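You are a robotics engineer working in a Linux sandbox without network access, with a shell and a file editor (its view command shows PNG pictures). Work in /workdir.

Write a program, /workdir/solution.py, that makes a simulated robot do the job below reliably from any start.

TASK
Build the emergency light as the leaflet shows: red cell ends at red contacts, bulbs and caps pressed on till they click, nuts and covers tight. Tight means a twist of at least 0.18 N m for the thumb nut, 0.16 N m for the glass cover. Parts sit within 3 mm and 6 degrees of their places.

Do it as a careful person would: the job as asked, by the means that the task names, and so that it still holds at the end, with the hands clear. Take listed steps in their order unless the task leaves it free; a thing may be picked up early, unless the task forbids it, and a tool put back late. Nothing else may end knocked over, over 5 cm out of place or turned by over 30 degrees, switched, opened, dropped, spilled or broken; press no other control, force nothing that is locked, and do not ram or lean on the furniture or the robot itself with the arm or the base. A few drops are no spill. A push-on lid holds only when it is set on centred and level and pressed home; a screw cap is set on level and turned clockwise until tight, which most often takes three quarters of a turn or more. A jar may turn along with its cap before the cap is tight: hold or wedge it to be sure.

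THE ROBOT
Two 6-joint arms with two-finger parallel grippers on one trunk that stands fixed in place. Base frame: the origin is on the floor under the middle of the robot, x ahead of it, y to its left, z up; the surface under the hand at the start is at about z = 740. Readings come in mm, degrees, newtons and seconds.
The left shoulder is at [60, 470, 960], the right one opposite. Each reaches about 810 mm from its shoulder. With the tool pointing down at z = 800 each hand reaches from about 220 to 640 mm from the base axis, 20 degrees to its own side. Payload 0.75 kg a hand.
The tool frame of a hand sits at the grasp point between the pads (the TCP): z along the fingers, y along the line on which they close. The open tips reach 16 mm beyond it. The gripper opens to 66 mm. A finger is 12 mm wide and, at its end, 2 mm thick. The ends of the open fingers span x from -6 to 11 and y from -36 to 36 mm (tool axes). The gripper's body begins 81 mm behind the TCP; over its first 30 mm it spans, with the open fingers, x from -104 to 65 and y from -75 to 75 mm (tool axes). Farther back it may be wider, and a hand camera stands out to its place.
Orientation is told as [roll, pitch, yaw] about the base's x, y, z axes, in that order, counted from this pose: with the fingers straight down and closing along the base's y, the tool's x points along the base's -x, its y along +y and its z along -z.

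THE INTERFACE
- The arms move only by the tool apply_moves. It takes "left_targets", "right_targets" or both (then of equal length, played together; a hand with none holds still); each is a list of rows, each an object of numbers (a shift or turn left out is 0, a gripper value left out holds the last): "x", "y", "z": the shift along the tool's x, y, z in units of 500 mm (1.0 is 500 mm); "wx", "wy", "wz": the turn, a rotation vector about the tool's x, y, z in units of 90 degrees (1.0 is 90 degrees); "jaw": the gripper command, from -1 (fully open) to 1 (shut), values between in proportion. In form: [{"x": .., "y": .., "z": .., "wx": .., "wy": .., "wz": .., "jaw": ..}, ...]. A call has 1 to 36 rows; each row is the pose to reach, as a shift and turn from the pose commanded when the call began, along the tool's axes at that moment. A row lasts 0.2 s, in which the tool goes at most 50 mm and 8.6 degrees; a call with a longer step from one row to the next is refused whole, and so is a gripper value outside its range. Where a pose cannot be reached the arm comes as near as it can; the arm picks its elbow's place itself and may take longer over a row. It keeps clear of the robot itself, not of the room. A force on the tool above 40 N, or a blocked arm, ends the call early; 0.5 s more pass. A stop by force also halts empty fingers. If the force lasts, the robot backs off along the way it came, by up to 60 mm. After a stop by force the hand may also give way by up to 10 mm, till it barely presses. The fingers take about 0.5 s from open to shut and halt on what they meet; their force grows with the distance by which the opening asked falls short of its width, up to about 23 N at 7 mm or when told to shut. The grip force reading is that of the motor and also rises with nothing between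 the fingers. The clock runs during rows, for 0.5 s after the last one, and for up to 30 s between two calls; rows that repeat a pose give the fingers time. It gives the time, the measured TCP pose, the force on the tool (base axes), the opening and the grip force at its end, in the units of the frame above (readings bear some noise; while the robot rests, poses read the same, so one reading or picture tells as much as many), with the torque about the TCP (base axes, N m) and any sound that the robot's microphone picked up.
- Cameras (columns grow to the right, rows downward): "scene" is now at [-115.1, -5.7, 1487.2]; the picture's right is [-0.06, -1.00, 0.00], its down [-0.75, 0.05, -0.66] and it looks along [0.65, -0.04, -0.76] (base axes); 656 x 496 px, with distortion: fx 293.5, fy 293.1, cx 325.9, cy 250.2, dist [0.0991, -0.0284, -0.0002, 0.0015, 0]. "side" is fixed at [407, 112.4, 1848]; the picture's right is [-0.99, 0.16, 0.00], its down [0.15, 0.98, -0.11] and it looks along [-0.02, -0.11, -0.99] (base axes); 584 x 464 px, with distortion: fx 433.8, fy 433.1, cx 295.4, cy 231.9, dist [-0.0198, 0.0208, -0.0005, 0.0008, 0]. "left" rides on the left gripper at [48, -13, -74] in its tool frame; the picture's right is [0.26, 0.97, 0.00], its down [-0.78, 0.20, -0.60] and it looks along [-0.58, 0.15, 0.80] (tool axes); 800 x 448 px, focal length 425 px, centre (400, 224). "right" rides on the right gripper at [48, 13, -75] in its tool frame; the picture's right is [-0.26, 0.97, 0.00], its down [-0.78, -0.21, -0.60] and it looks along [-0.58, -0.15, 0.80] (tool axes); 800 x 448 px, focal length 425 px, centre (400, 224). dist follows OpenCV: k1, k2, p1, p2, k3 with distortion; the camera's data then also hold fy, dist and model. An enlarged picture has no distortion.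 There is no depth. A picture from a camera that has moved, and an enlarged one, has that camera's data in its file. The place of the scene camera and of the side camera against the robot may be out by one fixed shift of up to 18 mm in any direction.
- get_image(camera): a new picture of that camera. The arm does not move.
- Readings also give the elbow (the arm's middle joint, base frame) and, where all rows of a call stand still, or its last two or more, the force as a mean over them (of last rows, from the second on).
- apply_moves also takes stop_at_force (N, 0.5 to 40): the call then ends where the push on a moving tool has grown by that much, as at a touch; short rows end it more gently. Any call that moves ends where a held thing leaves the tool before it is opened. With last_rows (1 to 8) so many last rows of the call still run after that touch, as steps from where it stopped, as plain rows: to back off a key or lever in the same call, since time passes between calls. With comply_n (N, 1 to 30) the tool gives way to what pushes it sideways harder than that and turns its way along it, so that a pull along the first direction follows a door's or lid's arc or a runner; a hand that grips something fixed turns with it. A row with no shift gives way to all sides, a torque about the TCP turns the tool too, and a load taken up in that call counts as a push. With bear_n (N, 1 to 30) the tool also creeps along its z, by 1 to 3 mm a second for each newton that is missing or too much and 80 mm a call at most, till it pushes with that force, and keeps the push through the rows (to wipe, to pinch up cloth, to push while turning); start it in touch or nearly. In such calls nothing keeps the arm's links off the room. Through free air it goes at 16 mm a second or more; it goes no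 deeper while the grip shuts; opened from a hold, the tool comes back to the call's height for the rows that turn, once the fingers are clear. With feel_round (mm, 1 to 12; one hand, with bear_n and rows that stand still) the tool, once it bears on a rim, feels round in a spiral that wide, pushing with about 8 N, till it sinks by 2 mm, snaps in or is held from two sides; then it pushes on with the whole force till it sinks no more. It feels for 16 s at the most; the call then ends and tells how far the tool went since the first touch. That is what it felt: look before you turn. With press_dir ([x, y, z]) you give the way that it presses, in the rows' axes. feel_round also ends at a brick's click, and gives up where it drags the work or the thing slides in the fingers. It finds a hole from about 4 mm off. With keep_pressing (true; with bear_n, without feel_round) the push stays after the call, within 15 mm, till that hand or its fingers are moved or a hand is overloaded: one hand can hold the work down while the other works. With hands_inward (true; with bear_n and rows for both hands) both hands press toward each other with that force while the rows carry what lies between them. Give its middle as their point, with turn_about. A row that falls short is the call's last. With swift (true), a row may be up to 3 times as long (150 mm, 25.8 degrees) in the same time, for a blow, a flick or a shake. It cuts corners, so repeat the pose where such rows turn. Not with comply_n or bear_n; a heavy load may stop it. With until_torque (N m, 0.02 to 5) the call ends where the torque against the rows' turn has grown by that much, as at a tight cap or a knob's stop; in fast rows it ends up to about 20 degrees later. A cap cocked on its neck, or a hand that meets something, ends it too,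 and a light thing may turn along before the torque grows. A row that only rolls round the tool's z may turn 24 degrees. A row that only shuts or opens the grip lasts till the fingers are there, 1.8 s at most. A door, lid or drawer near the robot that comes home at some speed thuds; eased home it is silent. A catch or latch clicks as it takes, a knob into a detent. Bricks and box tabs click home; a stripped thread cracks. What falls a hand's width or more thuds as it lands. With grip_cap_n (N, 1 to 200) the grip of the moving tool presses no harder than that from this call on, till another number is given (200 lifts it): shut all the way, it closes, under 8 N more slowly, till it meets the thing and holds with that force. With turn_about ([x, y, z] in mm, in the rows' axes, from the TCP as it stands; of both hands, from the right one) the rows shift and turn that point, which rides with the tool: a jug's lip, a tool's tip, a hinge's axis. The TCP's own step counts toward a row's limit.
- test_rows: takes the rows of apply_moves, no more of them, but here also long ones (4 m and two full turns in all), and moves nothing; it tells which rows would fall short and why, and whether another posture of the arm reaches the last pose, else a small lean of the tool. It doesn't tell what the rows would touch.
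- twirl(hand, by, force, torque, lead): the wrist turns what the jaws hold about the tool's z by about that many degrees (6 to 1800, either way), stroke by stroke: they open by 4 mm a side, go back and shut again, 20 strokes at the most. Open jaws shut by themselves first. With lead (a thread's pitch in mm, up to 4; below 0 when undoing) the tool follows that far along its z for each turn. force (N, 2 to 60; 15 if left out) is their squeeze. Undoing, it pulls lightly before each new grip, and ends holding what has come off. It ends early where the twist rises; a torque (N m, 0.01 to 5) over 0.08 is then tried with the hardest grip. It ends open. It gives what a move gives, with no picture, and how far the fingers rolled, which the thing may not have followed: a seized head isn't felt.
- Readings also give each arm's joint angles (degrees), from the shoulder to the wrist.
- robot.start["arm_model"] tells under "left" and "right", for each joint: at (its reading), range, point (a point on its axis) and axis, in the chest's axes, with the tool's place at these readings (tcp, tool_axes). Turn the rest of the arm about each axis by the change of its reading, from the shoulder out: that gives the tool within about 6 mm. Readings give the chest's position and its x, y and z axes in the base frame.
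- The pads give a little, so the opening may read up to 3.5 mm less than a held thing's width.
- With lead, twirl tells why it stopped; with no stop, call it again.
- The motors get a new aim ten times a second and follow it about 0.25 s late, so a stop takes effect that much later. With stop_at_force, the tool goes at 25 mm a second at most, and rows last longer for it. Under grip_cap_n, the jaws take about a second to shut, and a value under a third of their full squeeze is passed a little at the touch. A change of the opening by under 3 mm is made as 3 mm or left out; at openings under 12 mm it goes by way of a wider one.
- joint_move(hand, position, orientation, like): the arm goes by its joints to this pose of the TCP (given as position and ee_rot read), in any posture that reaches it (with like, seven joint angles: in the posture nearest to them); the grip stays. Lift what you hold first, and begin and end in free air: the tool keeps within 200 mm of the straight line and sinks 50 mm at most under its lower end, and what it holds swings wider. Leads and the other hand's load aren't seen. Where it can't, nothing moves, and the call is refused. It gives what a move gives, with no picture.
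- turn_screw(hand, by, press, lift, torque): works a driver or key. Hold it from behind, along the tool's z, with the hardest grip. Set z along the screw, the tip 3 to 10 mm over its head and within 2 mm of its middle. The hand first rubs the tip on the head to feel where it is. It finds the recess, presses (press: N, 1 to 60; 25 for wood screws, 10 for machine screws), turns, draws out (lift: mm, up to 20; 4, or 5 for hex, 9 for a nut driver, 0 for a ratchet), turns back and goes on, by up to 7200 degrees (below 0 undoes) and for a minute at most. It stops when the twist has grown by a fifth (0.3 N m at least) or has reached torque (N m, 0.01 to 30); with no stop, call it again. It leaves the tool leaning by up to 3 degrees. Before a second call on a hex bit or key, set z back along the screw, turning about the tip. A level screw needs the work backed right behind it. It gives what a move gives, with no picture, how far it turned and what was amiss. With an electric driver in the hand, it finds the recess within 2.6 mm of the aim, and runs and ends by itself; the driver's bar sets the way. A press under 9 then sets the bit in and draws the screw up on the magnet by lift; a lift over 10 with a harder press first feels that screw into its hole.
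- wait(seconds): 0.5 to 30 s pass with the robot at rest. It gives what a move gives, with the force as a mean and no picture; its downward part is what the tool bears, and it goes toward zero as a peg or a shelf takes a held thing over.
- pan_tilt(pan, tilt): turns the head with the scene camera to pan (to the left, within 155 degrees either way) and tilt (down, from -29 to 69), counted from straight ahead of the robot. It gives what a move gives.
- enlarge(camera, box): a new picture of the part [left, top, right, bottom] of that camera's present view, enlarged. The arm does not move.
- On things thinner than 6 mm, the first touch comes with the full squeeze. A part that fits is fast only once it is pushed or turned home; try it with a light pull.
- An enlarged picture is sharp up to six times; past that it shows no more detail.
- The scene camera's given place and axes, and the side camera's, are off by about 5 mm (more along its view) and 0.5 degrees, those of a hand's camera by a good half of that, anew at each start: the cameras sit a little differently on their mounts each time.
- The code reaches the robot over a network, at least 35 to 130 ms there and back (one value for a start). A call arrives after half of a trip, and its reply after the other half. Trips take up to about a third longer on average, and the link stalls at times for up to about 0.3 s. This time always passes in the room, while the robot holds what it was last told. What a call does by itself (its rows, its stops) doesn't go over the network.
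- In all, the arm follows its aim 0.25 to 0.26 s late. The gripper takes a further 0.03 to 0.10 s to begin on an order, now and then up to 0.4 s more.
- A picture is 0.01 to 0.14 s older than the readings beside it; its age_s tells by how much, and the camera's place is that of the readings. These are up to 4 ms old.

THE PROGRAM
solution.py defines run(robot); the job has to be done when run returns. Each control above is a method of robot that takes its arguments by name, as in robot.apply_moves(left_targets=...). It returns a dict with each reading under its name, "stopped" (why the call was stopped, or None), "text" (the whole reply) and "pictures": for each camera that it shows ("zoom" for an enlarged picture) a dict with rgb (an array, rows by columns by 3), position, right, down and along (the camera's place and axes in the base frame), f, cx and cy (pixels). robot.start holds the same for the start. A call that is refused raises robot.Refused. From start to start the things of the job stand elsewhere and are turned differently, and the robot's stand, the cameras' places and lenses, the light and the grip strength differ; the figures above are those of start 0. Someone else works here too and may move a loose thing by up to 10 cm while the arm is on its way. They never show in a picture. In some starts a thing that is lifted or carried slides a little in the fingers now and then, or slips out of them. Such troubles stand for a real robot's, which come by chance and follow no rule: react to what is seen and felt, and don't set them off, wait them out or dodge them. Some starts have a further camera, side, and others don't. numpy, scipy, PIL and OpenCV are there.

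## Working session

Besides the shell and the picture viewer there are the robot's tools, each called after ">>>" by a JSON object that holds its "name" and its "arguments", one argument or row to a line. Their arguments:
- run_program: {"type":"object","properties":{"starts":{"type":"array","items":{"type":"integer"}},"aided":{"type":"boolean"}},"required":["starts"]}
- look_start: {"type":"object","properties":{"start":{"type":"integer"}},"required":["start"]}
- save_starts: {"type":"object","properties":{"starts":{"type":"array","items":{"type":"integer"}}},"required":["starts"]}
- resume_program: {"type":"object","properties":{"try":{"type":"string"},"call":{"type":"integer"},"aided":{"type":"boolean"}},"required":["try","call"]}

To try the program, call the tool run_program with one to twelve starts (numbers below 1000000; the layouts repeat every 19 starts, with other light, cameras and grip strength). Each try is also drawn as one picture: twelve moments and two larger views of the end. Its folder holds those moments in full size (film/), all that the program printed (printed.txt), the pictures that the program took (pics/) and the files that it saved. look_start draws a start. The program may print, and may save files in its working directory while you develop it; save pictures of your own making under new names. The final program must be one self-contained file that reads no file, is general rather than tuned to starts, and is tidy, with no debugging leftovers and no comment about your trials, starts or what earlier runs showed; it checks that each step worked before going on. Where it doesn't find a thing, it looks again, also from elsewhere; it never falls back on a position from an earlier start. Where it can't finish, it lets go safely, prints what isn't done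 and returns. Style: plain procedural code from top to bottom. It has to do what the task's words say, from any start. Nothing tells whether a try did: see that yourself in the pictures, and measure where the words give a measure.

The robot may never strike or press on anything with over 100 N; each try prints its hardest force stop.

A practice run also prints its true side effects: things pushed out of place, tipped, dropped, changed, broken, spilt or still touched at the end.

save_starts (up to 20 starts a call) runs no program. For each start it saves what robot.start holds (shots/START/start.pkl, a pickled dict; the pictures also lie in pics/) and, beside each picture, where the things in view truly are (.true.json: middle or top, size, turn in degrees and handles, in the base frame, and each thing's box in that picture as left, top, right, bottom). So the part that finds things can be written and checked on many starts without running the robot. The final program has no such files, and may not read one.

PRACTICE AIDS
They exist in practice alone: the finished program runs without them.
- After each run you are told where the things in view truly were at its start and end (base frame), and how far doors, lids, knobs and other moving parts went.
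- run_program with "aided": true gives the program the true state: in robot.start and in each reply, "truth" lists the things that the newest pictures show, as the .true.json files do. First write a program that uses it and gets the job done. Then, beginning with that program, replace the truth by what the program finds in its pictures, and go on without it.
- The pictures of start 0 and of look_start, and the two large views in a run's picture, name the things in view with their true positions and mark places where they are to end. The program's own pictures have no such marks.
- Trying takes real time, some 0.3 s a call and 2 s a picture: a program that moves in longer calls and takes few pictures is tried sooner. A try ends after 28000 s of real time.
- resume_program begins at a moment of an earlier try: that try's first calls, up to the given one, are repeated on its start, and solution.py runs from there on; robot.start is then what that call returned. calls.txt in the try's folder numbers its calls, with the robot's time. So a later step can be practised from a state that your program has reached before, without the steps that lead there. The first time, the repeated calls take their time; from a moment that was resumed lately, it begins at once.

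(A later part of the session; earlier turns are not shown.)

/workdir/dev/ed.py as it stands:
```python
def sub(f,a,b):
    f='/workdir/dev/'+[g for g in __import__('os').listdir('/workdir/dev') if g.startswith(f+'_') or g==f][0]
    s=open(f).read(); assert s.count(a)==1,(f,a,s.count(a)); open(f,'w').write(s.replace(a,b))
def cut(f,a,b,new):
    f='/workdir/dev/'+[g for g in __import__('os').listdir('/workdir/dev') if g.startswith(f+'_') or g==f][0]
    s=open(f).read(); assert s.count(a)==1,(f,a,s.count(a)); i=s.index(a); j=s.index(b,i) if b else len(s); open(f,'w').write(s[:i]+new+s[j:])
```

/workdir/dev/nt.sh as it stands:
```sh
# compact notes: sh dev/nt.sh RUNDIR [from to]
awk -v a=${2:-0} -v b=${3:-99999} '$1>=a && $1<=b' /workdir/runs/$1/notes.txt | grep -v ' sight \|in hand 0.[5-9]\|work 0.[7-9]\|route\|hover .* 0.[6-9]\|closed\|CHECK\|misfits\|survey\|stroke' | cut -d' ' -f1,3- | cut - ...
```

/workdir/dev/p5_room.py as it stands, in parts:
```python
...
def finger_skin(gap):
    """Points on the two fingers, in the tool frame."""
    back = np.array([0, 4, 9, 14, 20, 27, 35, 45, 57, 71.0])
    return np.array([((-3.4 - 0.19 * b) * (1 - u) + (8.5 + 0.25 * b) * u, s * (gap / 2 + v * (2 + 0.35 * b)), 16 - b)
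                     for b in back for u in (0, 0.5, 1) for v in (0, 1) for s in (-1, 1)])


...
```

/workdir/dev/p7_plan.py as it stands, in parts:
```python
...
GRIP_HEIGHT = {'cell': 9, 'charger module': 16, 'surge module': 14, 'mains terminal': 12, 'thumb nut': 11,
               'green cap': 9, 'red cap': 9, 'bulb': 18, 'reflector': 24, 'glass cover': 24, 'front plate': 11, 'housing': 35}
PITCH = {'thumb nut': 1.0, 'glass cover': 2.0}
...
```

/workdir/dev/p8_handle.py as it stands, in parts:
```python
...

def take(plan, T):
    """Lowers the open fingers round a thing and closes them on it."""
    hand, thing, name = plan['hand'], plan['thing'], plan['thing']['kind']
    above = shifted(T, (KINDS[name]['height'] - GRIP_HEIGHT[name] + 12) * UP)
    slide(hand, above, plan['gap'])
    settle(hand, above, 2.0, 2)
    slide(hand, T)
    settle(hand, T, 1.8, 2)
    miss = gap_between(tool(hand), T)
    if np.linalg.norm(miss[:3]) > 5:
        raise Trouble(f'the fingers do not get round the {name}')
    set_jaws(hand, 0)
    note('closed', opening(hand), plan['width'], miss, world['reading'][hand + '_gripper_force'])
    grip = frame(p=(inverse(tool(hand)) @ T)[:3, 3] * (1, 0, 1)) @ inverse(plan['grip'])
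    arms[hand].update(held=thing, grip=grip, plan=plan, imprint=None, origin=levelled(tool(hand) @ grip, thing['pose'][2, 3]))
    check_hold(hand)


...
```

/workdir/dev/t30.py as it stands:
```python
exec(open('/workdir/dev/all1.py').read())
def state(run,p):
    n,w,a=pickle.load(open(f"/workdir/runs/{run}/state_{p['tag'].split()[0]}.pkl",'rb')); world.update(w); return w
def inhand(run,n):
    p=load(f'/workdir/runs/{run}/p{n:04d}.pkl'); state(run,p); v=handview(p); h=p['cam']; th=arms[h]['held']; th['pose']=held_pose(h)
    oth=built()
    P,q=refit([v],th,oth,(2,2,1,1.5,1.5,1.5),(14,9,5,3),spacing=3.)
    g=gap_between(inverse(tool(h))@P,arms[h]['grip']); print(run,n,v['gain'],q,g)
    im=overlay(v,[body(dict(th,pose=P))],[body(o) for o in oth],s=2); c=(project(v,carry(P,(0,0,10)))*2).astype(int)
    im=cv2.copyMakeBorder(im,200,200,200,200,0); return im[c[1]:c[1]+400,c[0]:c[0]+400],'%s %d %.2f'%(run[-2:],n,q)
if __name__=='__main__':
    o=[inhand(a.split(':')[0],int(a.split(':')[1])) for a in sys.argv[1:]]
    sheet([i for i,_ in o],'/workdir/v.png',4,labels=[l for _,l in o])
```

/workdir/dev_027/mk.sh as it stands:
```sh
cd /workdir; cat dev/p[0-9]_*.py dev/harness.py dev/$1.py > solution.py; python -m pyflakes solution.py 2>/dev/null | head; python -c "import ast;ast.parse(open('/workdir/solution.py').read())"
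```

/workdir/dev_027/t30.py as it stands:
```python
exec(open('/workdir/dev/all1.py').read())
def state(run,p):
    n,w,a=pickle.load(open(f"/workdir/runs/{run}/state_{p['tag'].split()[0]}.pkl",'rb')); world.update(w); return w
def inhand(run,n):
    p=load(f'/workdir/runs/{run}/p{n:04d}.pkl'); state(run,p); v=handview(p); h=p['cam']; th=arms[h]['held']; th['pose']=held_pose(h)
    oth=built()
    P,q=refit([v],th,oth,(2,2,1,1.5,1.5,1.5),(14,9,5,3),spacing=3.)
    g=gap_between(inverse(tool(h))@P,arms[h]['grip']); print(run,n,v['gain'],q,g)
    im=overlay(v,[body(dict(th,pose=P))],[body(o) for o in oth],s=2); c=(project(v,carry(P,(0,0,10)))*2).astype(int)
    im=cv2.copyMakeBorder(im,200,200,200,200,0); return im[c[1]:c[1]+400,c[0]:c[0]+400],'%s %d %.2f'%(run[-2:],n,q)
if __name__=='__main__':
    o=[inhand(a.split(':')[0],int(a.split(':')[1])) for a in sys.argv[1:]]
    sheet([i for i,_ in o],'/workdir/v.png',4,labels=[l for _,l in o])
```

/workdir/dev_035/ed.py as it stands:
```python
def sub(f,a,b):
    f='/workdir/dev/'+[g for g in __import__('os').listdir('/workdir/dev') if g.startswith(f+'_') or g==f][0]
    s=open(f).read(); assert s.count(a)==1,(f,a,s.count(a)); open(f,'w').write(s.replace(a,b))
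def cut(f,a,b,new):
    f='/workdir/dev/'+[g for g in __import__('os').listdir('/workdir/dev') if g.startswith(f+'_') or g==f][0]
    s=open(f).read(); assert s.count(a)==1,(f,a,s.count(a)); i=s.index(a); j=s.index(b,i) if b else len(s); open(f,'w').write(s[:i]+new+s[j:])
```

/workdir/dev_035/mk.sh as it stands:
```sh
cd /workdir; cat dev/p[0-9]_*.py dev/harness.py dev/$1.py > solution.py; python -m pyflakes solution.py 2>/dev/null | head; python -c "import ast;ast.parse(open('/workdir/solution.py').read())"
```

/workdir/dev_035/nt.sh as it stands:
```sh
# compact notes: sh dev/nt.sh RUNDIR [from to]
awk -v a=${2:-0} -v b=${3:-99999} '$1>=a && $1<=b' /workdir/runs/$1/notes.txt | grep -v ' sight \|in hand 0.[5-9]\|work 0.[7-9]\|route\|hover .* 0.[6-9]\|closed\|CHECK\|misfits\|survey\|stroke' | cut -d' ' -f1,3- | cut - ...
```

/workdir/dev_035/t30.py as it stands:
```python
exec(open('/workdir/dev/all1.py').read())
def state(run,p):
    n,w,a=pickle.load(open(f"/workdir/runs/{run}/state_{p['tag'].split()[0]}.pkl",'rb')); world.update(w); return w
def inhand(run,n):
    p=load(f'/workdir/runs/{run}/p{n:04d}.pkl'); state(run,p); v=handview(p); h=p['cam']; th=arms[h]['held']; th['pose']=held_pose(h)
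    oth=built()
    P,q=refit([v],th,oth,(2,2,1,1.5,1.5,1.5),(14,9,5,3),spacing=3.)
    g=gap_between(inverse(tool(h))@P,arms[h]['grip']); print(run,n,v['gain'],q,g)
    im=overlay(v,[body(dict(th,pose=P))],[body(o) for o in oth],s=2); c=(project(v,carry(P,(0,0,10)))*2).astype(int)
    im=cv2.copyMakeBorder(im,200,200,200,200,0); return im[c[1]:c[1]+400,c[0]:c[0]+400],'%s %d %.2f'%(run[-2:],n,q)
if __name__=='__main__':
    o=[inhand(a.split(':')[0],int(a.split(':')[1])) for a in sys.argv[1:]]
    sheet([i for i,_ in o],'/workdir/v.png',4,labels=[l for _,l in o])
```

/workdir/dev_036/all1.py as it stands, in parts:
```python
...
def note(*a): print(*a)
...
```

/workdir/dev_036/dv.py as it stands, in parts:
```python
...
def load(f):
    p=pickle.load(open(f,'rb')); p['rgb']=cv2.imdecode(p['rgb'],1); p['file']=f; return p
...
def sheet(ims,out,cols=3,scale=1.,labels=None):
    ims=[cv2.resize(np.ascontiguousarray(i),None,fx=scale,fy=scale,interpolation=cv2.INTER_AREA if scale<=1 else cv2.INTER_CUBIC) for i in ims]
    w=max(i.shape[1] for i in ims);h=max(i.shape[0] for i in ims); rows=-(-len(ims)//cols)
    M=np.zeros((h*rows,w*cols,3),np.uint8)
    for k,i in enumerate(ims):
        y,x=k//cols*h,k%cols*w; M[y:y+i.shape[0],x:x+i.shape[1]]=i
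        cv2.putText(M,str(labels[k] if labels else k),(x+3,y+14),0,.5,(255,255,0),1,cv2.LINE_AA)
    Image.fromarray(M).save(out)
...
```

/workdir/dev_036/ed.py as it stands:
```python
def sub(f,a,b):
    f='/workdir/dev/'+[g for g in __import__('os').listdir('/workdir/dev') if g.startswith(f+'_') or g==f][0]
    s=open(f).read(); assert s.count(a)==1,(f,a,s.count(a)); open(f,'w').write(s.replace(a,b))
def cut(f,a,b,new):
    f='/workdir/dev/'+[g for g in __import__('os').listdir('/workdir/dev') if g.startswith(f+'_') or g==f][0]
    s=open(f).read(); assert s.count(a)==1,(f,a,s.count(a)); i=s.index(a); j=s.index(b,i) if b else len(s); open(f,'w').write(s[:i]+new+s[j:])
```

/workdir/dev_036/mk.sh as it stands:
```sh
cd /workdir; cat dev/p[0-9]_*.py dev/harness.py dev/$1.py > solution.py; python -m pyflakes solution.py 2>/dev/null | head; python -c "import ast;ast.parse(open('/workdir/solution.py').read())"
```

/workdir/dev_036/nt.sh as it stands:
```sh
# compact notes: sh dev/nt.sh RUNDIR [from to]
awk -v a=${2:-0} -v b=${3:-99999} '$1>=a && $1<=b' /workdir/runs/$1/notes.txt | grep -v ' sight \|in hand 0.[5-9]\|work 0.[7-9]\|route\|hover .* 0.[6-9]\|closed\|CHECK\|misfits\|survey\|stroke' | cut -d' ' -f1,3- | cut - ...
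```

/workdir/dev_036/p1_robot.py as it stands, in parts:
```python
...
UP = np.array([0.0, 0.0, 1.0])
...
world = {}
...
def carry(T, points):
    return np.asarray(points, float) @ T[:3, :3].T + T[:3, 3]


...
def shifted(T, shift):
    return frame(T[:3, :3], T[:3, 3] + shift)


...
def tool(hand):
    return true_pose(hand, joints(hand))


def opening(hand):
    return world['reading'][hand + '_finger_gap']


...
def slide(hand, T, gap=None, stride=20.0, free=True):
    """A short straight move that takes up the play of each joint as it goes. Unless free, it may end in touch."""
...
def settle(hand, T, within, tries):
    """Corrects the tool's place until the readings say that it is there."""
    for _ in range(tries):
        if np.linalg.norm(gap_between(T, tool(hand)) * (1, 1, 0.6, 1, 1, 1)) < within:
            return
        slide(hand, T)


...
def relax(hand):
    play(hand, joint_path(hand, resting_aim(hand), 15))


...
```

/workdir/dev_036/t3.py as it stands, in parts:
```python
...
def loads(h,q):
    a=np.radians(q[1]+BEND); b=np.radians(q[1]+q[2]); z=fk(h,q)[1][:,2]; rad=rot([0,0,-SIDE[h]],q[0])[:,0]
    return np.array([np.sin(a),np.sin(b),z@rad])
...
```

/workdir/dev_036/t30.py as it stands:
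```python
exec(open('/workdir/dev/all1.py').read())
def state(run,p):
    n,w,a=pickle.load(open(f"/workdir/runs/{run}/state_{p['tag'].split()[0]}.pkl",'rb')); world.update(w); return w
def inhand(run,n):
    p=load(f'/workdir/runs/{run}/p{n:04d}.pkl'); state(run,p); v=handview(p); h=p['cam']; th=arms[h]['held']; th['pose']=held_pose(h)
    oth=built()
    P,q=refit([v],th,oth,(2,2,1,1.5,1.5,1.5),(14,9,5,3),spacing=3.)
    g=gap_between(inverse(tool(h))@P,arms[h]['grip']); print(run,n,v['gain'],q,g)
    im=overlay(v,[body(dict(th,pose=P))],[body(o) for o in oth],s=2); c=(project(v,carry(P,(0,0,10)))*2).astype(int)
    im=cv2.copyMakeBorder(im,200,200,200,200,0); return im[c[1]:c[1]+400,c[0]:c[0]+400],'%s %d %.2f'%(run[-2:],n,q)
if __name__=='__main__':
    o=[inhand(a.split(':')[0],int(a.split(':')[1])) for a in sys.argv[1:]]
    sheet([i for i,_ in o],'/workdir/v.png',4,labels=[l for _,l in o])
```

```bash
cd /workdir; cat > dev/t55.py <<'E'
import re,glob,numpy as np,sys,json
for run in sorted(sum((glob.glob(f'/workdir/runs/{r}_start*') for r in sys.argv[1:]),[])):
    kind=None; tc=0
    try: L=open(run+'/notes.txt').readlines()
    except: continue
    log=None
    for l in L:
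        if ' ===== ' in l: kind=l.split('===== ')[1].split('[')[0]
        if ' closed ' in l: tc=int(l.split()[1][1:]); cl=l.split(' closed ')[1].strip(); nc=int(l.split()[0])
        if 'TROUBLE' in l and ('slipped' in l or 'proper hold' in l):
            n=int(l.split()[0]); log=log or {d['n']:d for d in map(json.loads,open(run+'/log.jsonl'))}
            r=log[n]['r']; h='left' if 'left' in l else 'right'
            print(run[-11:],n,kind,'+%d calls %ds'%(n-nc,int(l.split()[1][1:])-tc),cl.split('[')[0],cl.split(']')[1],'|',l.split('TROUBLE')[1][:22].strip(),r.get(h+'_position'),r.get(h+'_finger_gap'),r.get('heard'))
E
python dev/t55.py 030 031 032 033 034 035 036 037 | grep -v 'start41'; grep -h '"n": 798,' runs/037_start55/log.jsonl | python -c "import sys,json; d=json.loads(sys.stdin.read()); print(d['kw']); print(d['r']['text'][:600])"
```

```text
034_start22 322 thumb nut left  1.09 0.00  +43 calls 102s 25.20 25.60   26.10 | something has slipped [425.1, 148.7, 810.8] 0.0 None
034_start27 257 front plate left  1.99 8.00  +1 calls 2s 23.80 24   29.10 | something has slipped [267.4, -1.0, 819.3] 0.0 None
035_start23 288 thumb nut left  1.05 0.00  +19 calls 35s 24.60 25.60   32.80 | the left hand has no [438.0, 189.8, 811.0] 19.8 None
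035_start33 686 glass cover right relay 4.17 16.00  +3 calls 4s 56.00 57.00   29.80 | something has slipped [510.3, -98.8, 849.7] 0.0 None
035_start43 86 cell left  2.50 0.00  +1 calls 2s 16.60 18   31.80 | something has slipped [543.6, 229.1, 800.1] 0.0 None
036_start34 736 glass cover right relay 3.21 0.00  +3 calls 4s 55.20 57.00   32.80 | something has slipped [310.5, 31.4, 808.2] 0.0 None
036_start38 136 cell left  14.53 16.00  +0 calls 0s 32.40 18   23.80 | the left hand has no [497.0, 253.3, 762.8] 32.4 None
036_start38 139 cell left  14.53 16.00  +3 calls 4s 32.40 18   23.80 | something has slipped [493.0, 255.7, 792.9] 25.4 None
036_start38 152 cell left  3.50 8.00  +0 calls 0s 25.20 18   24.80 | the left hand has no [494.9, 242.6, 763.0] 25.2 None
036_start42 755 glass cover left  0.67 0.00  +1 calls 3s 55.40 57.00   33.20 | something has slipped [241.5, -23.7, 818.0] 0.0 None
037_start38 111 cell left  1.87 0.00  +3 calls 4s 16.80 18   24.70 | something has slipped [480.8, 196.4, 844.5] 0.0 None
037_start38 862 glass cover left  0.19 0.00  +1 calls 2s 55.20 57.00   25.00 | something has slipped [285.6, 125.7, 816.2] 0.0 None
037_start38 863 glass cover left  0.19 0.00  +2 calls 3s 55.20 57.00   25.00 | something has slipped [285.6, 126.2, 816.4] 0.0 None
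037_start55 798 glass cover left  0.43 0.00  +3 calls 4s 55.80 57.00   32.20 | something has slipped [364.9, 17.9, 879.6] 0.0 None
037_start55 819 glass cover left  0.44 0.00  +1 calls 2s 55.80 57.00   32.00 | something has slipped [320.8, 10.5, 818.3] 0.0 None
037_start55 840 glass cover left  0.53 0.00  +4 calls 5s 56.20 57.00   31.70 | something has slipped [423.1, 35.5, 896.4] 0.0 None
{'left_targets': {'n': 4, 'last': {'x': -0.06491599065804991, 'y': 0.1321799199496047, 'z': -0.09600021340596276, 'wx': -0.00023976775521558746, 'wy': 0.019428670446476257, 'wz': -0.050067931673910354}}}
time: 1272.0
left_position: [364.9, 17.9, 879.6]
left_ee_rot: [0.0, 0.0, -55.7]
left_wrist_force: [1.1, -2.5, -0.1]
left_torque: [0.1, 0.08, 0.01]
left_finger_gap: 0.0
left_gripper_force: 24.6
left_joint angles: [56.0, 43.8, 0.0, 56.9, 0.0, 79.4, 0.3]
left_elbow: [200.1, 262.0, 1135.0]
right_position: [273.4, -693.0, 957.4]
right_ee_rot: [2.8, -0.8, -30.7]
right_wrist_force: [-0.2, 2.0, -0.7]
right_torque: [-0.14, -0.02, -0.01]
right_finger_gap: 64.4
right_gripper_force: 0.1
right_joint angles: [-48.2, -5.8, 0.0, 116.8, 3.1, 69.2, -18.7]
right_elbow: [79.0, -492.1, 1264.1]
left joints allow a 
```

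View /workdir/runs/037_start55/film.png

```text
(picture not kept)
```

```bash
cd /workdir; export OMP_NUM_THREADS=1; awk '$1>=245 && $1<=272' runs/037_start45/notes.txt | cut -c1-200; ls runs/037_start45/p02[4-7]* | sed 's/.*p0//' | tr '\n' ' '; cat > /tmp/a.py <<'E'
exec(open('/workdir/dev/t30.py').read().split("if __name__")[0])
run='037_start45'; ims=[];lab=[]
fs=[f for f in sorted(glob.glob(f'/workdir/runs/{run}/p0*.pkl')) if 250<=int(f[-8:-4])<=270 or 355<=int(f[-8:-4])<=360 or 375<=int(f[-8:-4])<=378]
for f in fs:
    p=load(f)
    if p['cam']!='scene': ims.append(p['rgb']); lab.append(f[-8:-4])
sheet(ims[:6],'/workdir/v.png',2,.9,lab)
E
python /tmp/a.py
```

```text
249 t394 in 0 [0.3 0.6 18.7 -0.0 -0.0 0.3] [0.5 -0.4 0.2 0.2 0.1 -0.0] [-1.6 3.0 9.9]
253 t397 seen front plate 0.91 [0.0 0.1 -0.1 0.0 0.1 0.1]
260 t403 survey work 0.93
260 t403 survey ((glaver [561.0 -142.0] 0.97) (glaver [573.0 -234.0] 0.97) (bululb [408.0 -80.0] 0.94) (bululb [296.0 -102.0] 0.93) (thunut [277.0 339.0] 0.93) (reftor [204.0 -244.0] 0.91) (redcap [31
260 t403 CHECKPOINT thumb
260 t403 ===== thumb nut left  1.09 0.00 [329.6 335.2] [388.8 276.4] [29.5 21.7 111.9 2.6 46.1 2.8]
262 t408 hover thumb nut 0.00 [1.3 -8.1 0.0 -0.0 0.0 0.0]
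262 t408 TROUBLE the thumb nut is not where it was
270 t412 survey work 0.94
270 t412 survey ((glaver [573.0 -234.0] 0.97) (glaver [561.0 -142.0] 0.96) (bululb [408.0 -80.0] 0.94) (bululb [296.0 -102.0] 0.93) (thunut [277.0 339.0] 0.92) (reftor [204.0 -244.0] 0.91) (redcap [31
270 t412 ===== thumb nut left  1.43 0.00 [277.3 339.4] [388.8 276.4] [29.5 21.7 111.9 2.6 46.1 2.8]
272 t418 hover thumb nut 0.87 [1.0 1.0 -0.1 0.0 0.0 0.0]
241.pkl 244.pkl 247.pkl 253.pkl 255.pkl 256.pkl 257.pkl 258.pkl 259.pkl 260.pkl 262.pkl 265.pkl 266.pkl 267.pkl 268.pkl 269.pkl 270.pkl 272.pkl 277.pkl 279.pkl 
```

View /workdir/v.png

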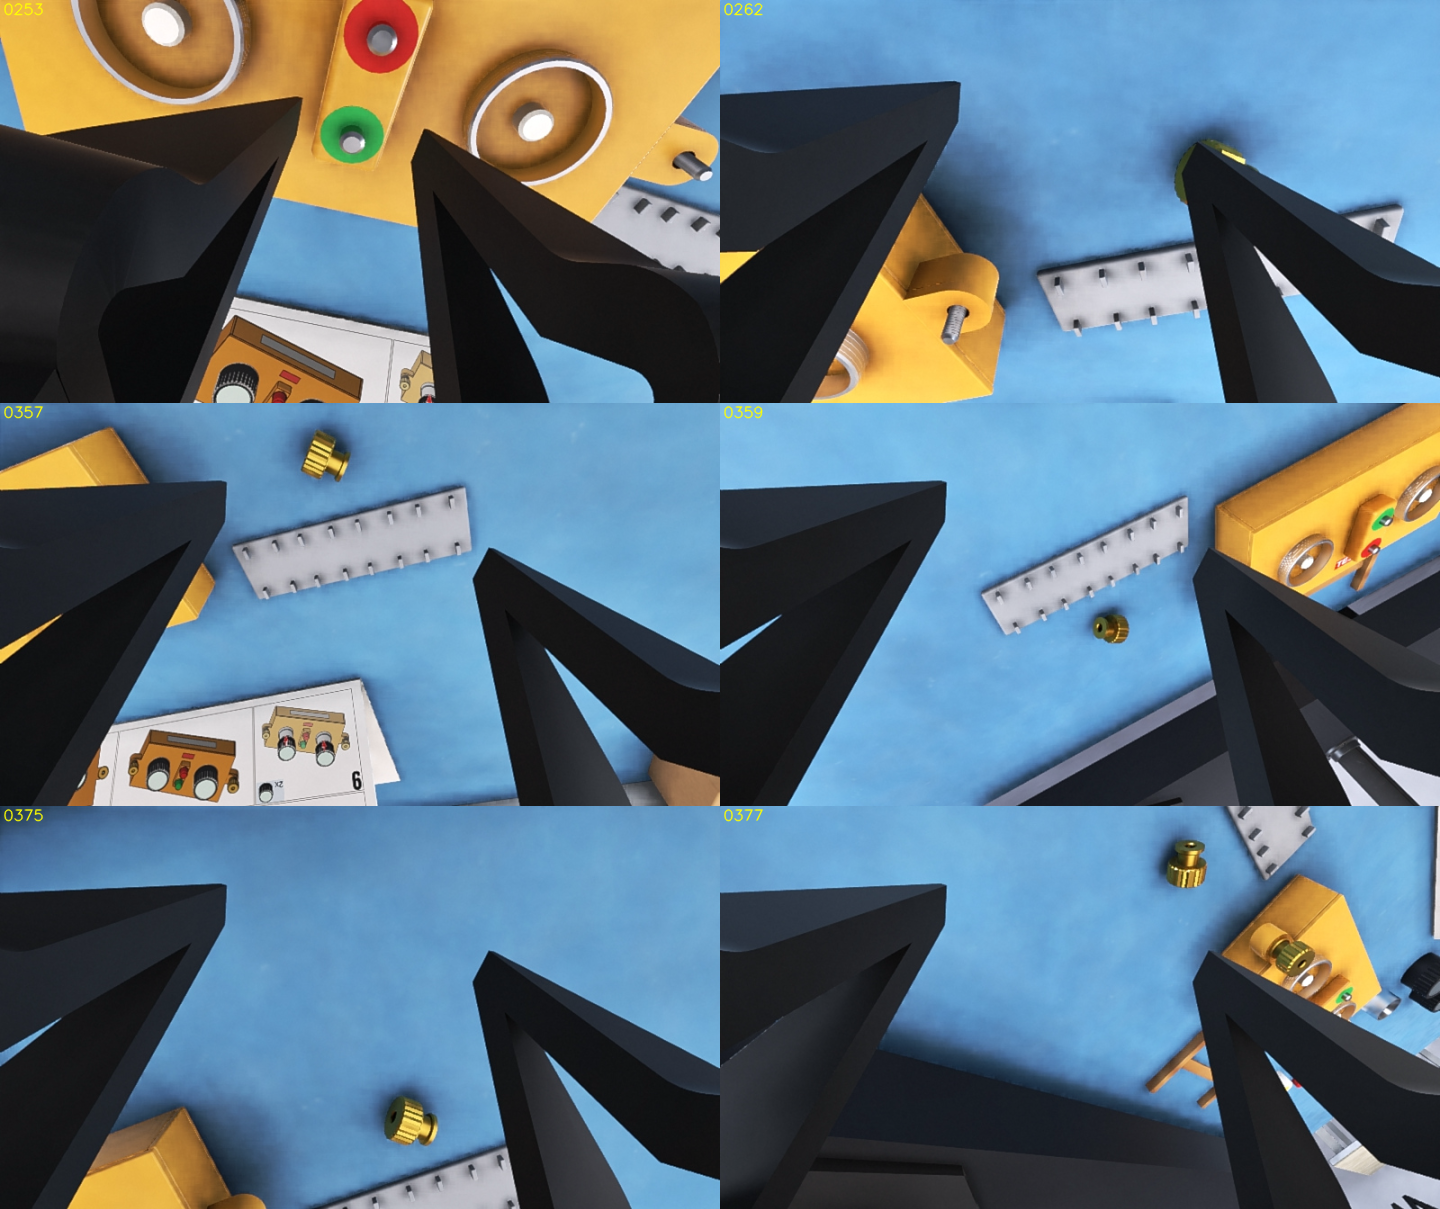

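```bash
cd /workdir; export OMP_NUM_THREADS=1; cat > /tmp/e.py <<'E'
exec(open('/workdir/dev/ed.py').read())
sub('p7',"'glass cover': 24, 'front plate': 11","'glass cover': 16, 'front plate': 11")
sub('p8','''    settle(hand, above, 2.0, 2)
    slide(hand, T)
''','''    settle(hand, above, 2.0, 2)
    if name.endswith('cap'):
        T = shifted(T, feel_ground(hand, T, thing['pose'][2, 3]) * UP)
    slide(hand, T)
''')
sub('p8','''def take(plan, T):''','''def feel_ground(hand, T, z):
    """Lowers the open fingers past a pose till they stand on the ground; gives by how much it lies above the height z."""
    slide(hand, shifted(T, -8.5 * UP), stride=5, free=False)
    above = carry(tool(hand), finger_skin(opening(hand)))[:, 2].min() - z
    note('ground', above, np.array(world['reading'][hand + '_wrist_force']))
    relax(hand)
    return above


def take(plan, T):''')
E
python /tmp/e.py; sh dev/mk.sh full
```

```text
(no output)
```

>>> {"name": "run_program", "arguments": {
  "starts": [41,50,51,38,55,34],
  "aided": true
}}

```text
start 41: the program ran to its end; ended at 936 s after 534 calls; force stops 1, the hardest at 40 N; side effects: none; picture: runs/038_start41/film.png
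truly, at the start (base frame, mm): emergency light housing middle [425.0, -50.0, 770.0], turned -90.0 degrees; battery cell middle [367.0, 320.0, 749.0], turned -97.0 degrees; battery cell middle [218.0, 149.0, 749.0], turned 12.0 degrees; battery cell middle [465.0, 244.0, 754.0], turned 2.0 degrees; battery cell middle [467.0, 202.0, 754.0], turned 2.0 degrees; charger module middle [541.0, -23.0, 754.0], turned 92.0 degrees; mains terminal middle [523.0, 19.0, 749.0], turned -78.0 degrees; surge module middle [538.0, 221.0, 752.0], turned 27.0 degrees; front plate middle [273.0, -37.0, 765.0], turned -95.0 degrees; spot reflector middle [556.0, -118.0, 757.0], turned -171.0 degrees; spot reflector middle [318.0, -410.0, 757.0], turned 74.0 degrees; thumb nut middle [321.0, 152.0, 752.0], turned 75.0 degrees; spot bulb middle [369.0, -235.0, 753.0], turned -12.0 degrees; glass cover middle [529.0, -292.0, 760.0], turned -25.0 degrees; thumb nut middle [260.0, 206.0, 752.0], turned 104.0 degrees; spot bulb middle [444.0, -269.0, 753.0], turned -88.0 degrees
truly, at the end (base frame, mm): emergency light housing middle [399.0, 18.0, 770.0], turned -89.0 degrees; battery cell middle [399.0, 71.0, 761.0], turned -179.0 degrees; battery cell middle [400.0, 5.0, 761.0], turned -179.0 degrees; battery cell middle [400.0, 38.0, 761.0], turned 1.0 degrees; battery cell middle [399.0, 104.0, 761.0], turned 1.0 degrees; charger module middle [574.0, -81.0, 754.0], turned 89.0 degrees; mains terminal middle [374.0, -66.0, 761.0], turned 91.0 degrees; surge module middle [428.0, -64.0, 764.0], turned -89.0 degrees; front plate middle [271.0, -38.0, 765.0], turned -94.0 degrees; spot reflector middle [556.0, -118.0, 757.0], turned -171.0 degrees; spot reflector middle [318.0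, -410.0, 757.0], turned 74.0 degrees; thumb nut middle [321.0, 152.0, 752.0], turned 75.0 degrees; spot bulb middle [369.0, -235.0, 753.0], turned -12.0 degrees; glass cover middle [529.0, -292.0, 760.0], turned -25.0 degrees; thumb nut middle [260.0, 206.0, 752.0], turned 104.0 degrees; spot bulb middle [444.0, -269.0, 753.0], turned -88.0 degrees
Trying again: the surge module does not go into its place.
Trying again: the surge module does not go into its place.
Trying again: the charger module is not where it was.
Trying again: the hands find no way to bring a charger module to its place.
Trying again: the hands find no way to bring a charger module to its place.
Trying again: the hands find no way to bring a charger module to its place.
Trying again: the hands find no way to bring a charger module to its place.
Trying again: the hands find no way to bring a charger module to its place.
Trying again: the hands find no way to bring a charger module to its place.
Stopped: the hands find no way to bring a charger module to its place. Not done: charger module, front plate, thumb nut, green cap, red cap, bulb, reflector, glass cover.

start 50: the program ran to its end; ended at 1134 s after 716 calls; force stops 0; side effects: none; picture: runs/038_start50/film.png
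truly, at the start (base frame, mm): emergency light housing middle [473.0, 102.0, 770.0], turned -90.0 degrees; battery cell middle [437.0, 425.0, 749.0], turned 93.0 degrees; battery cell middle [509.0, 412.0, 754.0], turned -7.0 degrees; battery cell middle [611.0, 320.0, 749.0], turned 152.0 degrees; battery cell middle [590.0, 242.0, 749.0], turned -68.0 degrees; charger module middle [358.0, 481.0, 754.0], turned 139.0 degrees; mains terminal middle [396.0, 329.0, 749.0], turned 155.0 degrees; surge module middle [575.0, 146.0, 752.0], turned 178.0 degrees; front plate middle [300.0, 73.0, 765.0], turned -91.0 degrees; spot reflector middle [579.0, 3.0, 757.0], turned 163.0 degrees; spot reflector middle [447.0, -265.0, 757.0], turned -26.0 degrees; thumb nut middle [360.0, 244.0, 752.0], turned -91.0 degrees; spot bulb middle [403.0, -90.0, 753.0], turned -14.0 degrees; glass cover middle [524.0, -109.0, 760.0], turned -135.0 degrees; thumb nut middle [282.0, 302.0, 752.0], turned 50.0 degrees; spot bulb middle [387.0, -174.0, 753.0], turned 47.0 degrees
truly, at the end (base frame, mm): emergency light housing middle [443.0, 161.0, 770.0], turned -101.0 degrees; battery cell middle [452.0, 213.0, 761.0], turned 169.0 degrees; battery cell middle [447.0, 180.0, 761.0], turned -11.0 degrees; battery cell middle [440.0, 148.0, 761.0], turned 169.0 degrees; battery cell middle [459.0, 245.0, 761.0], turned -11.0 degrees; charger module middle [434.0, 116.0, 766.0], turned 79.0 degrees; mains terminal middle [402.0, 84.0, 761.0], turned 79.0 degrees; surge module middle [455.0, 74.0, 764.0], turned 79.0 degrees; front plate middle [443.0, 161.0, 797.0], turned -101.0 degrees; spot reflector middle [455.0, 221.0, 805.0], turned 80.0 degrees; spot reflector middle [432.0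, 101.0, 805.0], turned -172.0 degrees; thumb nut middle [468.0, 289.0, 800.0], turned -107.0 degrees; spot bulb middle [432.0, 100.0, 801.0], turned 6.0 degrees; glass cover middle [455.0, 222.0, 808.0], turned 114.0 degrees; thumb nut middle [419.0, 33.0, 800.0], turned -148.0 degrees; spot bulb middle [455.0, 222.0, 801.0], turned 97.0 degrees
The emergency light is built.

start 51: the program ran to its end; ended at 1310 s after 795 calls; force stops 0; side effects: none; picture: runs/038_start51/film.png
truly, at the start (base frame, mm): emergency light housing middle [464.0, 30.0, 770.0], turned -92.0 degrees; battery cell middle [500.0, 388.0, 754.0], turned 0.0 degrees; battery cell middle [500.0, 346.0, 754.0], turned 0.0 degrees; battery cell middle [500.0, 304.0, 754.0], turned 0.0 degrees; battery cell middle [576.0, 250.0, 749.0], turned -118.0 degrees; charger module middle [420.0, 258.0, 754.0], turned 172.0 degrees; mains terminal middle [421.0, 341.0, 749.0], turned 147.0 degrees; surge module middle [267.0, 256.0, 752.0], turned 175.0 degrees; front plate middle [284.0, 27.0, 765.0], turned -93.0 degrees; spot reflector middle [544.0, -183.0, 757.0], turned 14.0 degrees; spot reflector middle [403.0, -343.0, 757.0], turned 163.0 degrees; thumb nut middle [324.0, 223.0, 752.0], turned -111.0 degrees; spot bulb middle [387.0, -174.0, 753.0], turned -152.0 degrees; glass cover middle [636.0, -160.0, 760.0], turned -178.0 degrees; thumb nut middle [266.0, 366.0, 752.0], turned -54.0 degrees; spot bulb middle [353.0, -231.0, 753.0], turned 97.0 degrees
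truly, at the end (base frame, mm): emergency light housing middle [400.0, 90.0, 770.0], turned -94.0 degrees; battery cell middle [402.0, 110.0, 761.0], turned -4.0 degrees; battery cell middle [407.0, 176.0, 761.0], turned -4.0 degrees; battery cell middle [399.0, 77.0, 761.0], turned 176.0 degrees; battery cell middle [404.0, 143.0, 761.0], turned 175.0 degrees; charger module middle [397.0, 44.0, 766.0], turned -94.0 degrees; mains terminal middle [368.0, 9.0, 761.0], turned 86.0 degrees; surge module middle [422.0, 5.0, 764.0], turned 86.0 degrees; front plate middle [401.0, 90.0, 797.0], turned -94.0 degrees; spot reflector middle [397.0, 29.0, 805.0], turned 51.0 degrees; spot reflector middle [406.0, 151.0, 805.0], turned 99.0 degrees; thumb nut middle [410.0, 220.0, 800.0], turned -121.0 degrees; spot bulb middle [397.0, 28.0, 801.0], turned -156.0 degrees; glass cover middle [406.0, 152.0, 808.0], turned 43.0 degrees; thumb nut middle [390.0, -40.0, 800.0], turned -125.0 degrees; spot bulb middle [406.0, 152.0, 801.0], turned 19.0 degrees
Trying again: the charger module is not where it was.
The emergency light is built.

start 38: the program ran to its end; ended at 1310 s after 812 calls; force stops 0; side effects: none; picture: runs/038_start38/film.png
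truly, at the start (base frame, mm): emergency light housing middle [493.0, -6.0, 770.0], turned -102.0 degrees; battery cell middle [331.0, 426.0, 749.0], turned 174.0 degrees; battery cell middle [500.0, 296.0, 754.0], turned 0.0 degrees; battery cell middle [500.0, 254.0, 754.0], turned 0.0 degrees; battery cell middle [341.0, 189.0, 749.0], turned -2.0 degrees; charger module middle [246.0, 323.0, 754.0], turned -158.0 degrees; mains terminal middle [286.0, 251.0, 749.0], turned -81.0 degrees; surge module middle [566.0, 391.0, 752.0], turned 28.0 degrees; front plate middle [280.0, -9.0, 765.0], turned -88.0 degrees; spot reflector middle [345.0, -327.0, 757.0], turned -176.0 degrees; spot reflector middle [535.0, -324.0, 757.0], turned 98.0 degrees; thumb nut middle [269.0, 176.0, 752.0], turned 88.0 degrees; spot bulb middle [363.0, -193.0, 753.0], turned -20.0 degrees; glass cover middle [487.0, -219.0, 760.0], turned -73.0 degrees; thumb nut middle [325.0, 338.0, 752.0], turned 99.0 degrees; spot bulb middle [269.0, -227.0, 753.0], turned -85.0 degrees
truly, at the end (base frame, mm): emergency light housing middle [423.0, 145.0, 770.0], turned -117.0 degrees; battery cell middle [447.0, 192.0, 761.0], turned 153.0 degrees; battery cell middle [433.0, 163.0, 761.0], turned -27.0 degrees; battery cell middle [418.0, 133.0, 761.0], turned 153.0 degrees; battery cell middle [462.0, 222.0, 761.0], turned -27.0 degrees; charger module middle [402.0, 105.0, 766.0], turned -117.0 degrees; mains terminal middle [363.0, 83.0, 761.0], turned -117.0 degrees; surge module middle [411.0, 59.0, 764.0], turned 63.0 degrees; front plate middle [424.0, 145.0, 797.0], turned -117.0 degrees; spot reflector middle [452.0, 200.0, 805.0], turned -172.0 degrees; spot reflector middle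 [396.0, 90.0, 805.0], turned 117.0 degrees; thumb nut middle [482.0, 262.0, 800.0], turned 41.0 degrees; spot bulb middle [451.0, 200.0, 801.0], turned -32.0 degrees; glass cover middle [451.0, 200.0, 808.0], turned 167.0 degrees; thumb nut middle [365.0, 29.0, 800.0], turned 57.0 degrees; spot bulb middle [396.0, 90.0, 801.0], turned 100.0 degrees
The emergency light is built.

start 55: the program ran to its end; ended at 1338 s after 815 calls; force stops 0; side effects: none; picture: runs/038_start55/film.png
truly, at the start (base frame, mm): emergency light housing middle [456.0, 77.0, 770.0], turned -92.0 degrees; battery cell middle [368.0, 457.0, 749.0], turned 26.0 degrees; battery cell middle [475.0, 382.0, 754.0], turned 3.0 degrees; battery cell middle [477.0, 340.0, 754.0], turned 3.0 degrees; battery cell middle [625.0, 192.0, 749.0], turned 94.0 degrees; charger module middle [413.0, 360.0, 754.0], turned 8.0 degrees; mains terminal middle [615.0, 463.0, 749.0], turned -147.0 degrees; surge module middle [361.0, 578.0, 752.0], turned 0.0 degrees; front plate middle [298.0, 156.0, 765.0], turned -90.0 degrees; spot reflector middle [473.0, -167.0, 757.0], turned -88.0 degrees; spot reflector middle [398.0, -181.0, 757.0], turned 1.0 degrees; thumb nut middle [315.0, 342.0, 752.0], turned 154.0 degrees; spot bulb middle [354.0, -47.0, 753.0], turned -75.0 degrees; glass cover middle [575.0, -15.0, 760.0], turned -59.0 degrees; thumb nut middle [256.0, 435.0, 752.0], turned 161.0 degrees; spot bulb middle [593.0, -126.0, 753.0], turned 9.0 degrees
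truly, at the end (base frame, mm): emergency light housing middle [435.0, 95.0, 770.0], turned -99.0 degrees; battery cell middle [449.0, 179.0, 761.0], turned -9.0 degrees; battery cell middle [439.0, 114.0, 761.0], turned -9.0 degrees; battery cell middle [432.0, 82.0, 761.0], turned 171.0 degrees; battery cell middle [443.0, 147.0, 761.0], turned 171.0 degrees; charger module middle [428.0, 50.0, 766.0], turned 81.0 degrees; mains terminal middle [396.0, 18.0, 761.0], turned -99.0 degrees; surge module middle [449.0, 9.0, 764.0], turned 81.0 degrees; front plate middle [436.0, 95.0, 797.0], turned -99.0 degrees; spot reflector middle [427.0, 34.0, 805.0], turned -71.0 degrees; spot reflector middle [446.0, 155.0, 805.0], turned 28.0 degrees; thumb nut middle [455.0, 223.0, 800.0], turned -28.0 degrees; spot bulb middle [426.0, 33.0, 801.0], turned -55.0 degrees; glass cover middle [426.0, 33.0, 808.0], turned 64.0 degrees; thumb nut middle [414.0, -33.0, 800.0], turned 89.0 degrees; spot bulb middle [446.0, 156.0, 801.0], turned 61.0 degrees
Trying again: the bulb is not where it was.
The emergency light is built.

start 34: the program ran to its end; ended at 1505 s after 895 calls; force stops 0; side effects: none; picture: runs/038_start34/film.png
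truly, at the start (base frame, mm): emergency light housing middle [510.0, 126.0, 770.0], turned -93.0 degrees; battery cell middle [423.0, 472.0, 749.0], turned 174.0 degrees; battery cell middle [623.0, 454.0, 754.0], turned -2.0 degrees; battery cell middle [622.0, 412.0, 754.0], turned -2.0 degrees; battery cell middle [558.0, 339.0, 749.0], turned -91.0 degrees; charger module middle [591.0, 588.0, 754.0], turned -18.0 degrees; mains terminal middle [393.0, 381.0, 749.0], turned 112.0 degrees; surge module middle [380.0, 566.0, 752.0], turned 165.0 degrees; front plate middle [352.0, 154.0, 765.0], turned -93.0 degrees; spot reflector middle [500.0, -168.0, 757.0], turned 120.0 degrees; spot reflector middle [389.0, -195.0, 757.0], turned 69.0 degrees; thumb nut middle [314.0, 375.0, 752.0], turned -105.0 degrees; spot bulb middle [328.0, -40.0, 753.0], turned -69.0 degrees; glass cover middle [452.0, -85.0, 760.0], turned -102.0 degrees; thumb nut middle [348.0, 445.0, 752.0], turned 120.0 degrees; spot bulb middle [375.0, -114.0, 753.0], turned -53.0 degrees
truly, at the end (base frame, mm): emergency light housing middle [498.0, 224.0, 770.0], turned -110.0 degrees; battery cell middle [517.0, 273.0, 761.0], turned 160.0 degrees; battery cell middle [494.0, 212.0, 761.0], turned 160.0 degrees; battery cell middle [528.0, 304.0, 761.0], turned -20.0 degrees; battery cell middle [506.0, 242.0, 761.0], turned -20.0 degrees; charger module middle [482.0, 181.0, 766.0], turned -110.0 degrees; mains terminal middle [446.0, 155.0, 761.0], turned 70.0 degrees; surge module middle [496.0, 136.0, 764.0], turned 70.0 degrees; front plate middle [499.0, 224.0, 797.0], turned -110.0 degrees; spot reflector middle [520.0, 282.0, 805.0], turned -169.0 degrees; spot reflector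 middle [477.0, 167.0, 805.0], turned 108.0 degrees; thumb nut middle [453.0, 102.0, 800.0], turned -157.0 degrees; spot bulb middle [521.0, 282.0, 801.0], turned -30.0 degrees; glass cover middle [477.0, 166.0, 808.0], turned 97.0 degrees; thumb nut middle [543.0, 346.0, 800.0], turned -67.0 degrees; spot bulb middle [477.0, 166.0, 801.0], turned -26.0 degrees
Trying again: something has slipped out of the left hand.
Trying again: the left hand has no proper hold of the cell.
Trying again: the left hand has no proper hold of the cell.
Trying again: the left hand has no proper hold of the cell.
Trying again: the left hand has no proper hold of the cell.
Trying again: the left hand has no proper hold of the cell.
Trying again: the left hand has no proper hold of the cell.
Trying again: something has slipped out of the right hand.
The emergency light is built.
```

```bash
cd /workdir; sh dev/nt.sh 038_start41 140 540 | grep -v 'work 0' | cut -c1-135 | head -70
```

```text
146 in 0 [-0.7 0.6 19.0 -0.2 0.3 -0.3] [0.9 -0.4 -0.1 0.1 -0.1 0.3] [-10.1 13.6 6.7]
150 seen cell 0.96 [1.0 -0.4 -1.4 -0.0 -0.0 -0.0]
150 ===== surge module left  9.42 32.00 [533.4 221.5] [422.6 -64.0] [64.1 64.1 44.2 -30.9 56.9 -108.4]
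169 in 0 [0.2 -1.3 6.3 -0.0 0.0 -0.3] [1.3 -1.4 5.8 -0.4 -0.7 -0.3] [3.6 -11.3 12.1]
175 in 1 [0.8 1.2 6.8 0.4 0.1 0.1] [2.0 -0.6 5.5 -0.2 -0.8 -0.1] [1.3 -8.0 12.8]
181 in 2 [0.1 0.3 4.3 0.2 -0.2 -0.3] [1.0 0.4 4.5 0.3 -0.2 -0.3] [-16.8 31.9 11.8]
182 felt [-0.2 0.6 2.6 -2.4 -1.1 1.0]
188 in 3 [0.8 3.2 4.4 -0.0 -0.1 0.8] [1.6 3.0 4.0 0.0 -0.3 0.7] [-10.6 9.5 11.8]
194 in 4 [2.8 -1.1 6.6 -0.3 0.1 0.3] [4.2 -1.2 6.2 -0.4 -0.8 0.1] [3.8 -11.9 12.2]
200 in 5 [1.4 0.4 9.4 -0.2 -0.2 0.2] [1.5 -0.4 5.2 -0.3 -0.5 0.1] [-12.6 24.7 12.7]
201 felt [0.5 0.6 2.6 0.2 1.0 -0.4]
207 in 6 [-1.2 -0.3 6.9 0.1 -0.3 0.1] [-0.2 -1.0 6.6 0.7 -0.0 -0.6] [-3.3 1.7 13.3]
213 in 7 [0.4 -0.2 4.9 0.2 0.2 -0.3] [0.9 -0.0 4.7 0.6 0.1 -0.1] [-8.7 12.2 12.6]
219 in 8 [0.7 2.6 8.8 -0.1 -0.3 0.3] [1.6 -0.9 5.9 -0.6 -0.6 -0.1] [-2.5 2.3 9.8]
220 felt [0.9 0.6 2.7 -2.7 -1.7 -1.5]
226 in 9 [0.7 -1.5 6.2 -0.0 -0.1 0.1] [1.8 -2.1 6.2 -0.1 -0.7 -0.4] [1.7 -8.1 14.6]
232 in 10 [2.9 0.1 8.3 -0.2 -0.4 -0.0] [3.7 -0.6 6.0 -0.0 -0.4 -0.3] [-13.7 26.9 12.6]
237 in 11 [-1.6 0.7 7.6 0.1 0.0 -0.2] [0.3 0.4 4.4 -0.1 -0.3 0.0] [-13.5 29.0 13.0]
238 felt [0.2 0.0 4.9 0.8 -0.3 1.8]
240 TROUBLE the surge module does not go into its place
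248 down [2.1 -0.9 5.5 -0.5 -0.1 0.3]
255 ===== surge module left relay 7.97 0.00 [535.7 218.9] [270.0 140.0] [56.6 29.0 111.0 1.9 37.6 54.6]
269 down [-0.3 1.4 1.6 0.2 0.4 0.2]
272 ===== surge module right  4.61 24.00 [269.7 141.4] [423.7 -61.9] [54.5 43.7 82.0 -25.9 41.9 77.1]
290 in 0 [-0.3 -0.7 9.5 -0.1 -0.2 -0.0] [3.9 0.8 4.8 0.1 -0.7 0.3] [-8.6 -9.5 14.2]
295 in 1 [-0.7 0.4 7.3 0.4 -0.0 -0.2] [1.3 0.9 4.5 -0.3 -0.5 0.4] [-11.2 -14.5 13.7]
301 in 2 [-1.4 -0.3 6.8 0.1 0.1 0.1] [-1.9 0.8 2.7 -0.3 -0.2 0.1] [-11.9 -12.2 15.4]
302 felt [-2.1 0.2 2.6 1.0 -1.4 2.1]
308 in 3 [1.2 0.4 6.7 0.2 -0.1 -0.0] [2.4 0.9 5.1 0.4 -0.4 0.2] [-5.5 -6.0 12.7]
313 in 4 [-1.0 1.4 7.8 0.2 0.2 0.1] [1.8 1.0 4.7 -0.2 -0.3 0.3] [-13.6 -17.9 14.8]
319 in 5 [-0.4 -1.0 7.7 0.1 -0.2 0.1] [0.8 1.0 4.6 0.1 -0.7 0.3] [-11.0 -13.5 15.1]
320 felt [-2.8 -0.1 3.1 2.1 -1.6 1.2]
326 in 6 [-0.5 0.8 5.4 -0.4 0.1 0.4] [4.0 1.1 5.0 0.2 -0.5 0.0] [-8.8 -10.4 14.6]
332 in 7 [-1.1 0.3 6.1 0.1 0.2 -0.4] [1.0 0.9 4.4 -0.1 -0.7 0.2] [-6.6 -7.4 13.1]
337 in 8 [1.0 -1.6 8.0 0.2 -0.0 0.2] [2.7 1.2 4.8 0.7 -0.4 0.0] [-11.9 -13.3 14.6]
338 felt [-2.8 -0.2 3.0 2.4 -1.7 0.2]
344 in 9 [-1.9 0.5 4.0 -0.6 0.3 0.1] [-1.1 0.6 2.8 -0.5 -0.0 -0.1] [-15.4 -17.8 18.1]
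350 in 10 [-0.4 -2.3 7.7 -0.1 -0.1 -0.0] [0.7 0.6 4.4 0.3 -0.9 0.2] [-7.5 -10.4 11.2]
356 in 11 [3.0 -1.6 7.3 -0.2 0.1 -0.3] [3.8 0.9 4.7 0.1 -0.6 0.1] [-6.6 -7.1 15.5]
357 felt [-2.2 0.0 3.0 2.6 -2.0 2.3]
359 TROUBLE the surge module does not go into its place
366 down [2.1 1.4 2.0 0.6 -0.2 -0.1]
373 ===== surge module right  6.93 24.00 [272.6 145.3] [423.2 -64.3] [54.2 43.0 83.1 -25.7 40.9 75.2]
392 in 0 [0.8 -0.4 7.2 -0.4 -0.2 -0.2] [2.1 1.0 4.7 0.1 -0.8 0.3] [-3.3 -1.4 15.4]
398 in 1 [-0.2 -0.3 6.0 -0.1 0.0 0.1] [1.5 0.7 4.2 -0.1 -0.5 0.3] [-8.8 -9.6 12.1]
404 in 2 [-1.1 -0.6 6.4 -0.3 0.2 -0.2] [1.1 0.9 4.2 -0.2 -0.7 0.3] [-2.5 -0.2 14.2]
405 felt [-2.3 -0.1 2.6 0.5 -0.6 2.3]
410 in 3 [1.2 -0.5 7.0 -0.1 0.0 -0.3] [2.3 1.0 4.6 0.2 -0.6 0.4] [-1.5 0.4 13.4]
416 in 4 [0.7 0.1 6.6 -0.3 0.1 -0.1] [2.1 0.5 4.1 -0.2 -0.3 0.3] [-4.1 -3.7 13.8]
421 in 5 [-1.0 -1.7 8.0 0.1 0.2 -0.2] [-1.6 0.8 2.5 0.1 -0.1 0.0] [-9.3 -8.7 14.7]
422 felt [-2.0 0.2 2.7 1.3 -1.5 1.9]
428 in 6 [3.9 0.1 6.8 0.1 0.1 -0.3] [5.6 0.9 5.1 0.2 -0.9 -0.3] [-1.0 -0.2 11.7]
433 in 7 [-1.6 0.3 6.7 0.3 0.1 -0.4] [0.1 1.2 4.5 0.0 -0.5 0.1] [-9.6 -13.9 12.1]
438 in 8 [0.6 -2.2 7.4 0.2 0.0 0.1] [3.3 0.8 4.6 0.3 -0.6 0.2] [-9.8 -12.7 11.0]
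439 felt [-2.3 -0.0 2.6 1.7 -1.9 -0.6]
445 in 9 [-1.8 0.9 3.2 -0.4 0.5 0.1] [-0.8 1.3 2.2 -0.2 0.2 -0.2] [-11.2 -10.1 15.0]
451 in 10 [-1.2 -1.2 7.8 -0.1 -0.4 0.1] [-2.0 1.2 2.4 0.4 -0.5 0.1] [-5.5 -6.1 10.5]
456 in 11 [1.7 -1.2 8.1 0.1 0.0 0.0] [4.5 1.0 4.9 0.2 -0.6 0.3] [-10.6 -13.0 14.8]
457 felt [-1.2 0.9 2.0 0.9 -0.8 0.6]
465 touch right 0.36 [-0.1 -0.3 -0.3 -0.1 -0.1 0.1] [-1.6 -1.2 7.9]
466 ===== mains terminal right relay 14.37 32.00 [519.9 19.2] [480.0 -180.0] [45.9 53.5 68.6 -29.4 69.3 -56.6]
479 down [0.4 0.2 1.4 0.1 -0.1 -0.3]
482 ===== mains terminal right  2.18 0.00 [480.4 -179.8] [368.0 -66.0] [51.4 44.4 77.2 2.8 56.2 53.8]
497 in 0 [-0.3 0.1 8.7 -0.1 0.2 0.2] [-0.2 0.8 1.5 0.1 0.1 -0.0] [-0.1 1.3 11.5]
507 touch right 0.34 [0.9 0.5 -0.5 0.3 -0.3 -0.2] [2.5 2.7 9.3]
508 ===== charger module right  6.80 32.00 [537.6 -22.8] [393.4 -28.4] [62.4 44.6 83.2 -39.1 42.3 -86.7]
511 hover charger module 0.00 [13.2 -18.1 0.0 0.0 0.0 -4.0]
511 TROUBLE the charger module is not where it was
516 TROUBLE the hands find no way to bring a charger module to its place
519 TROUBLE the hands find no way to bring a charger module to its place
```

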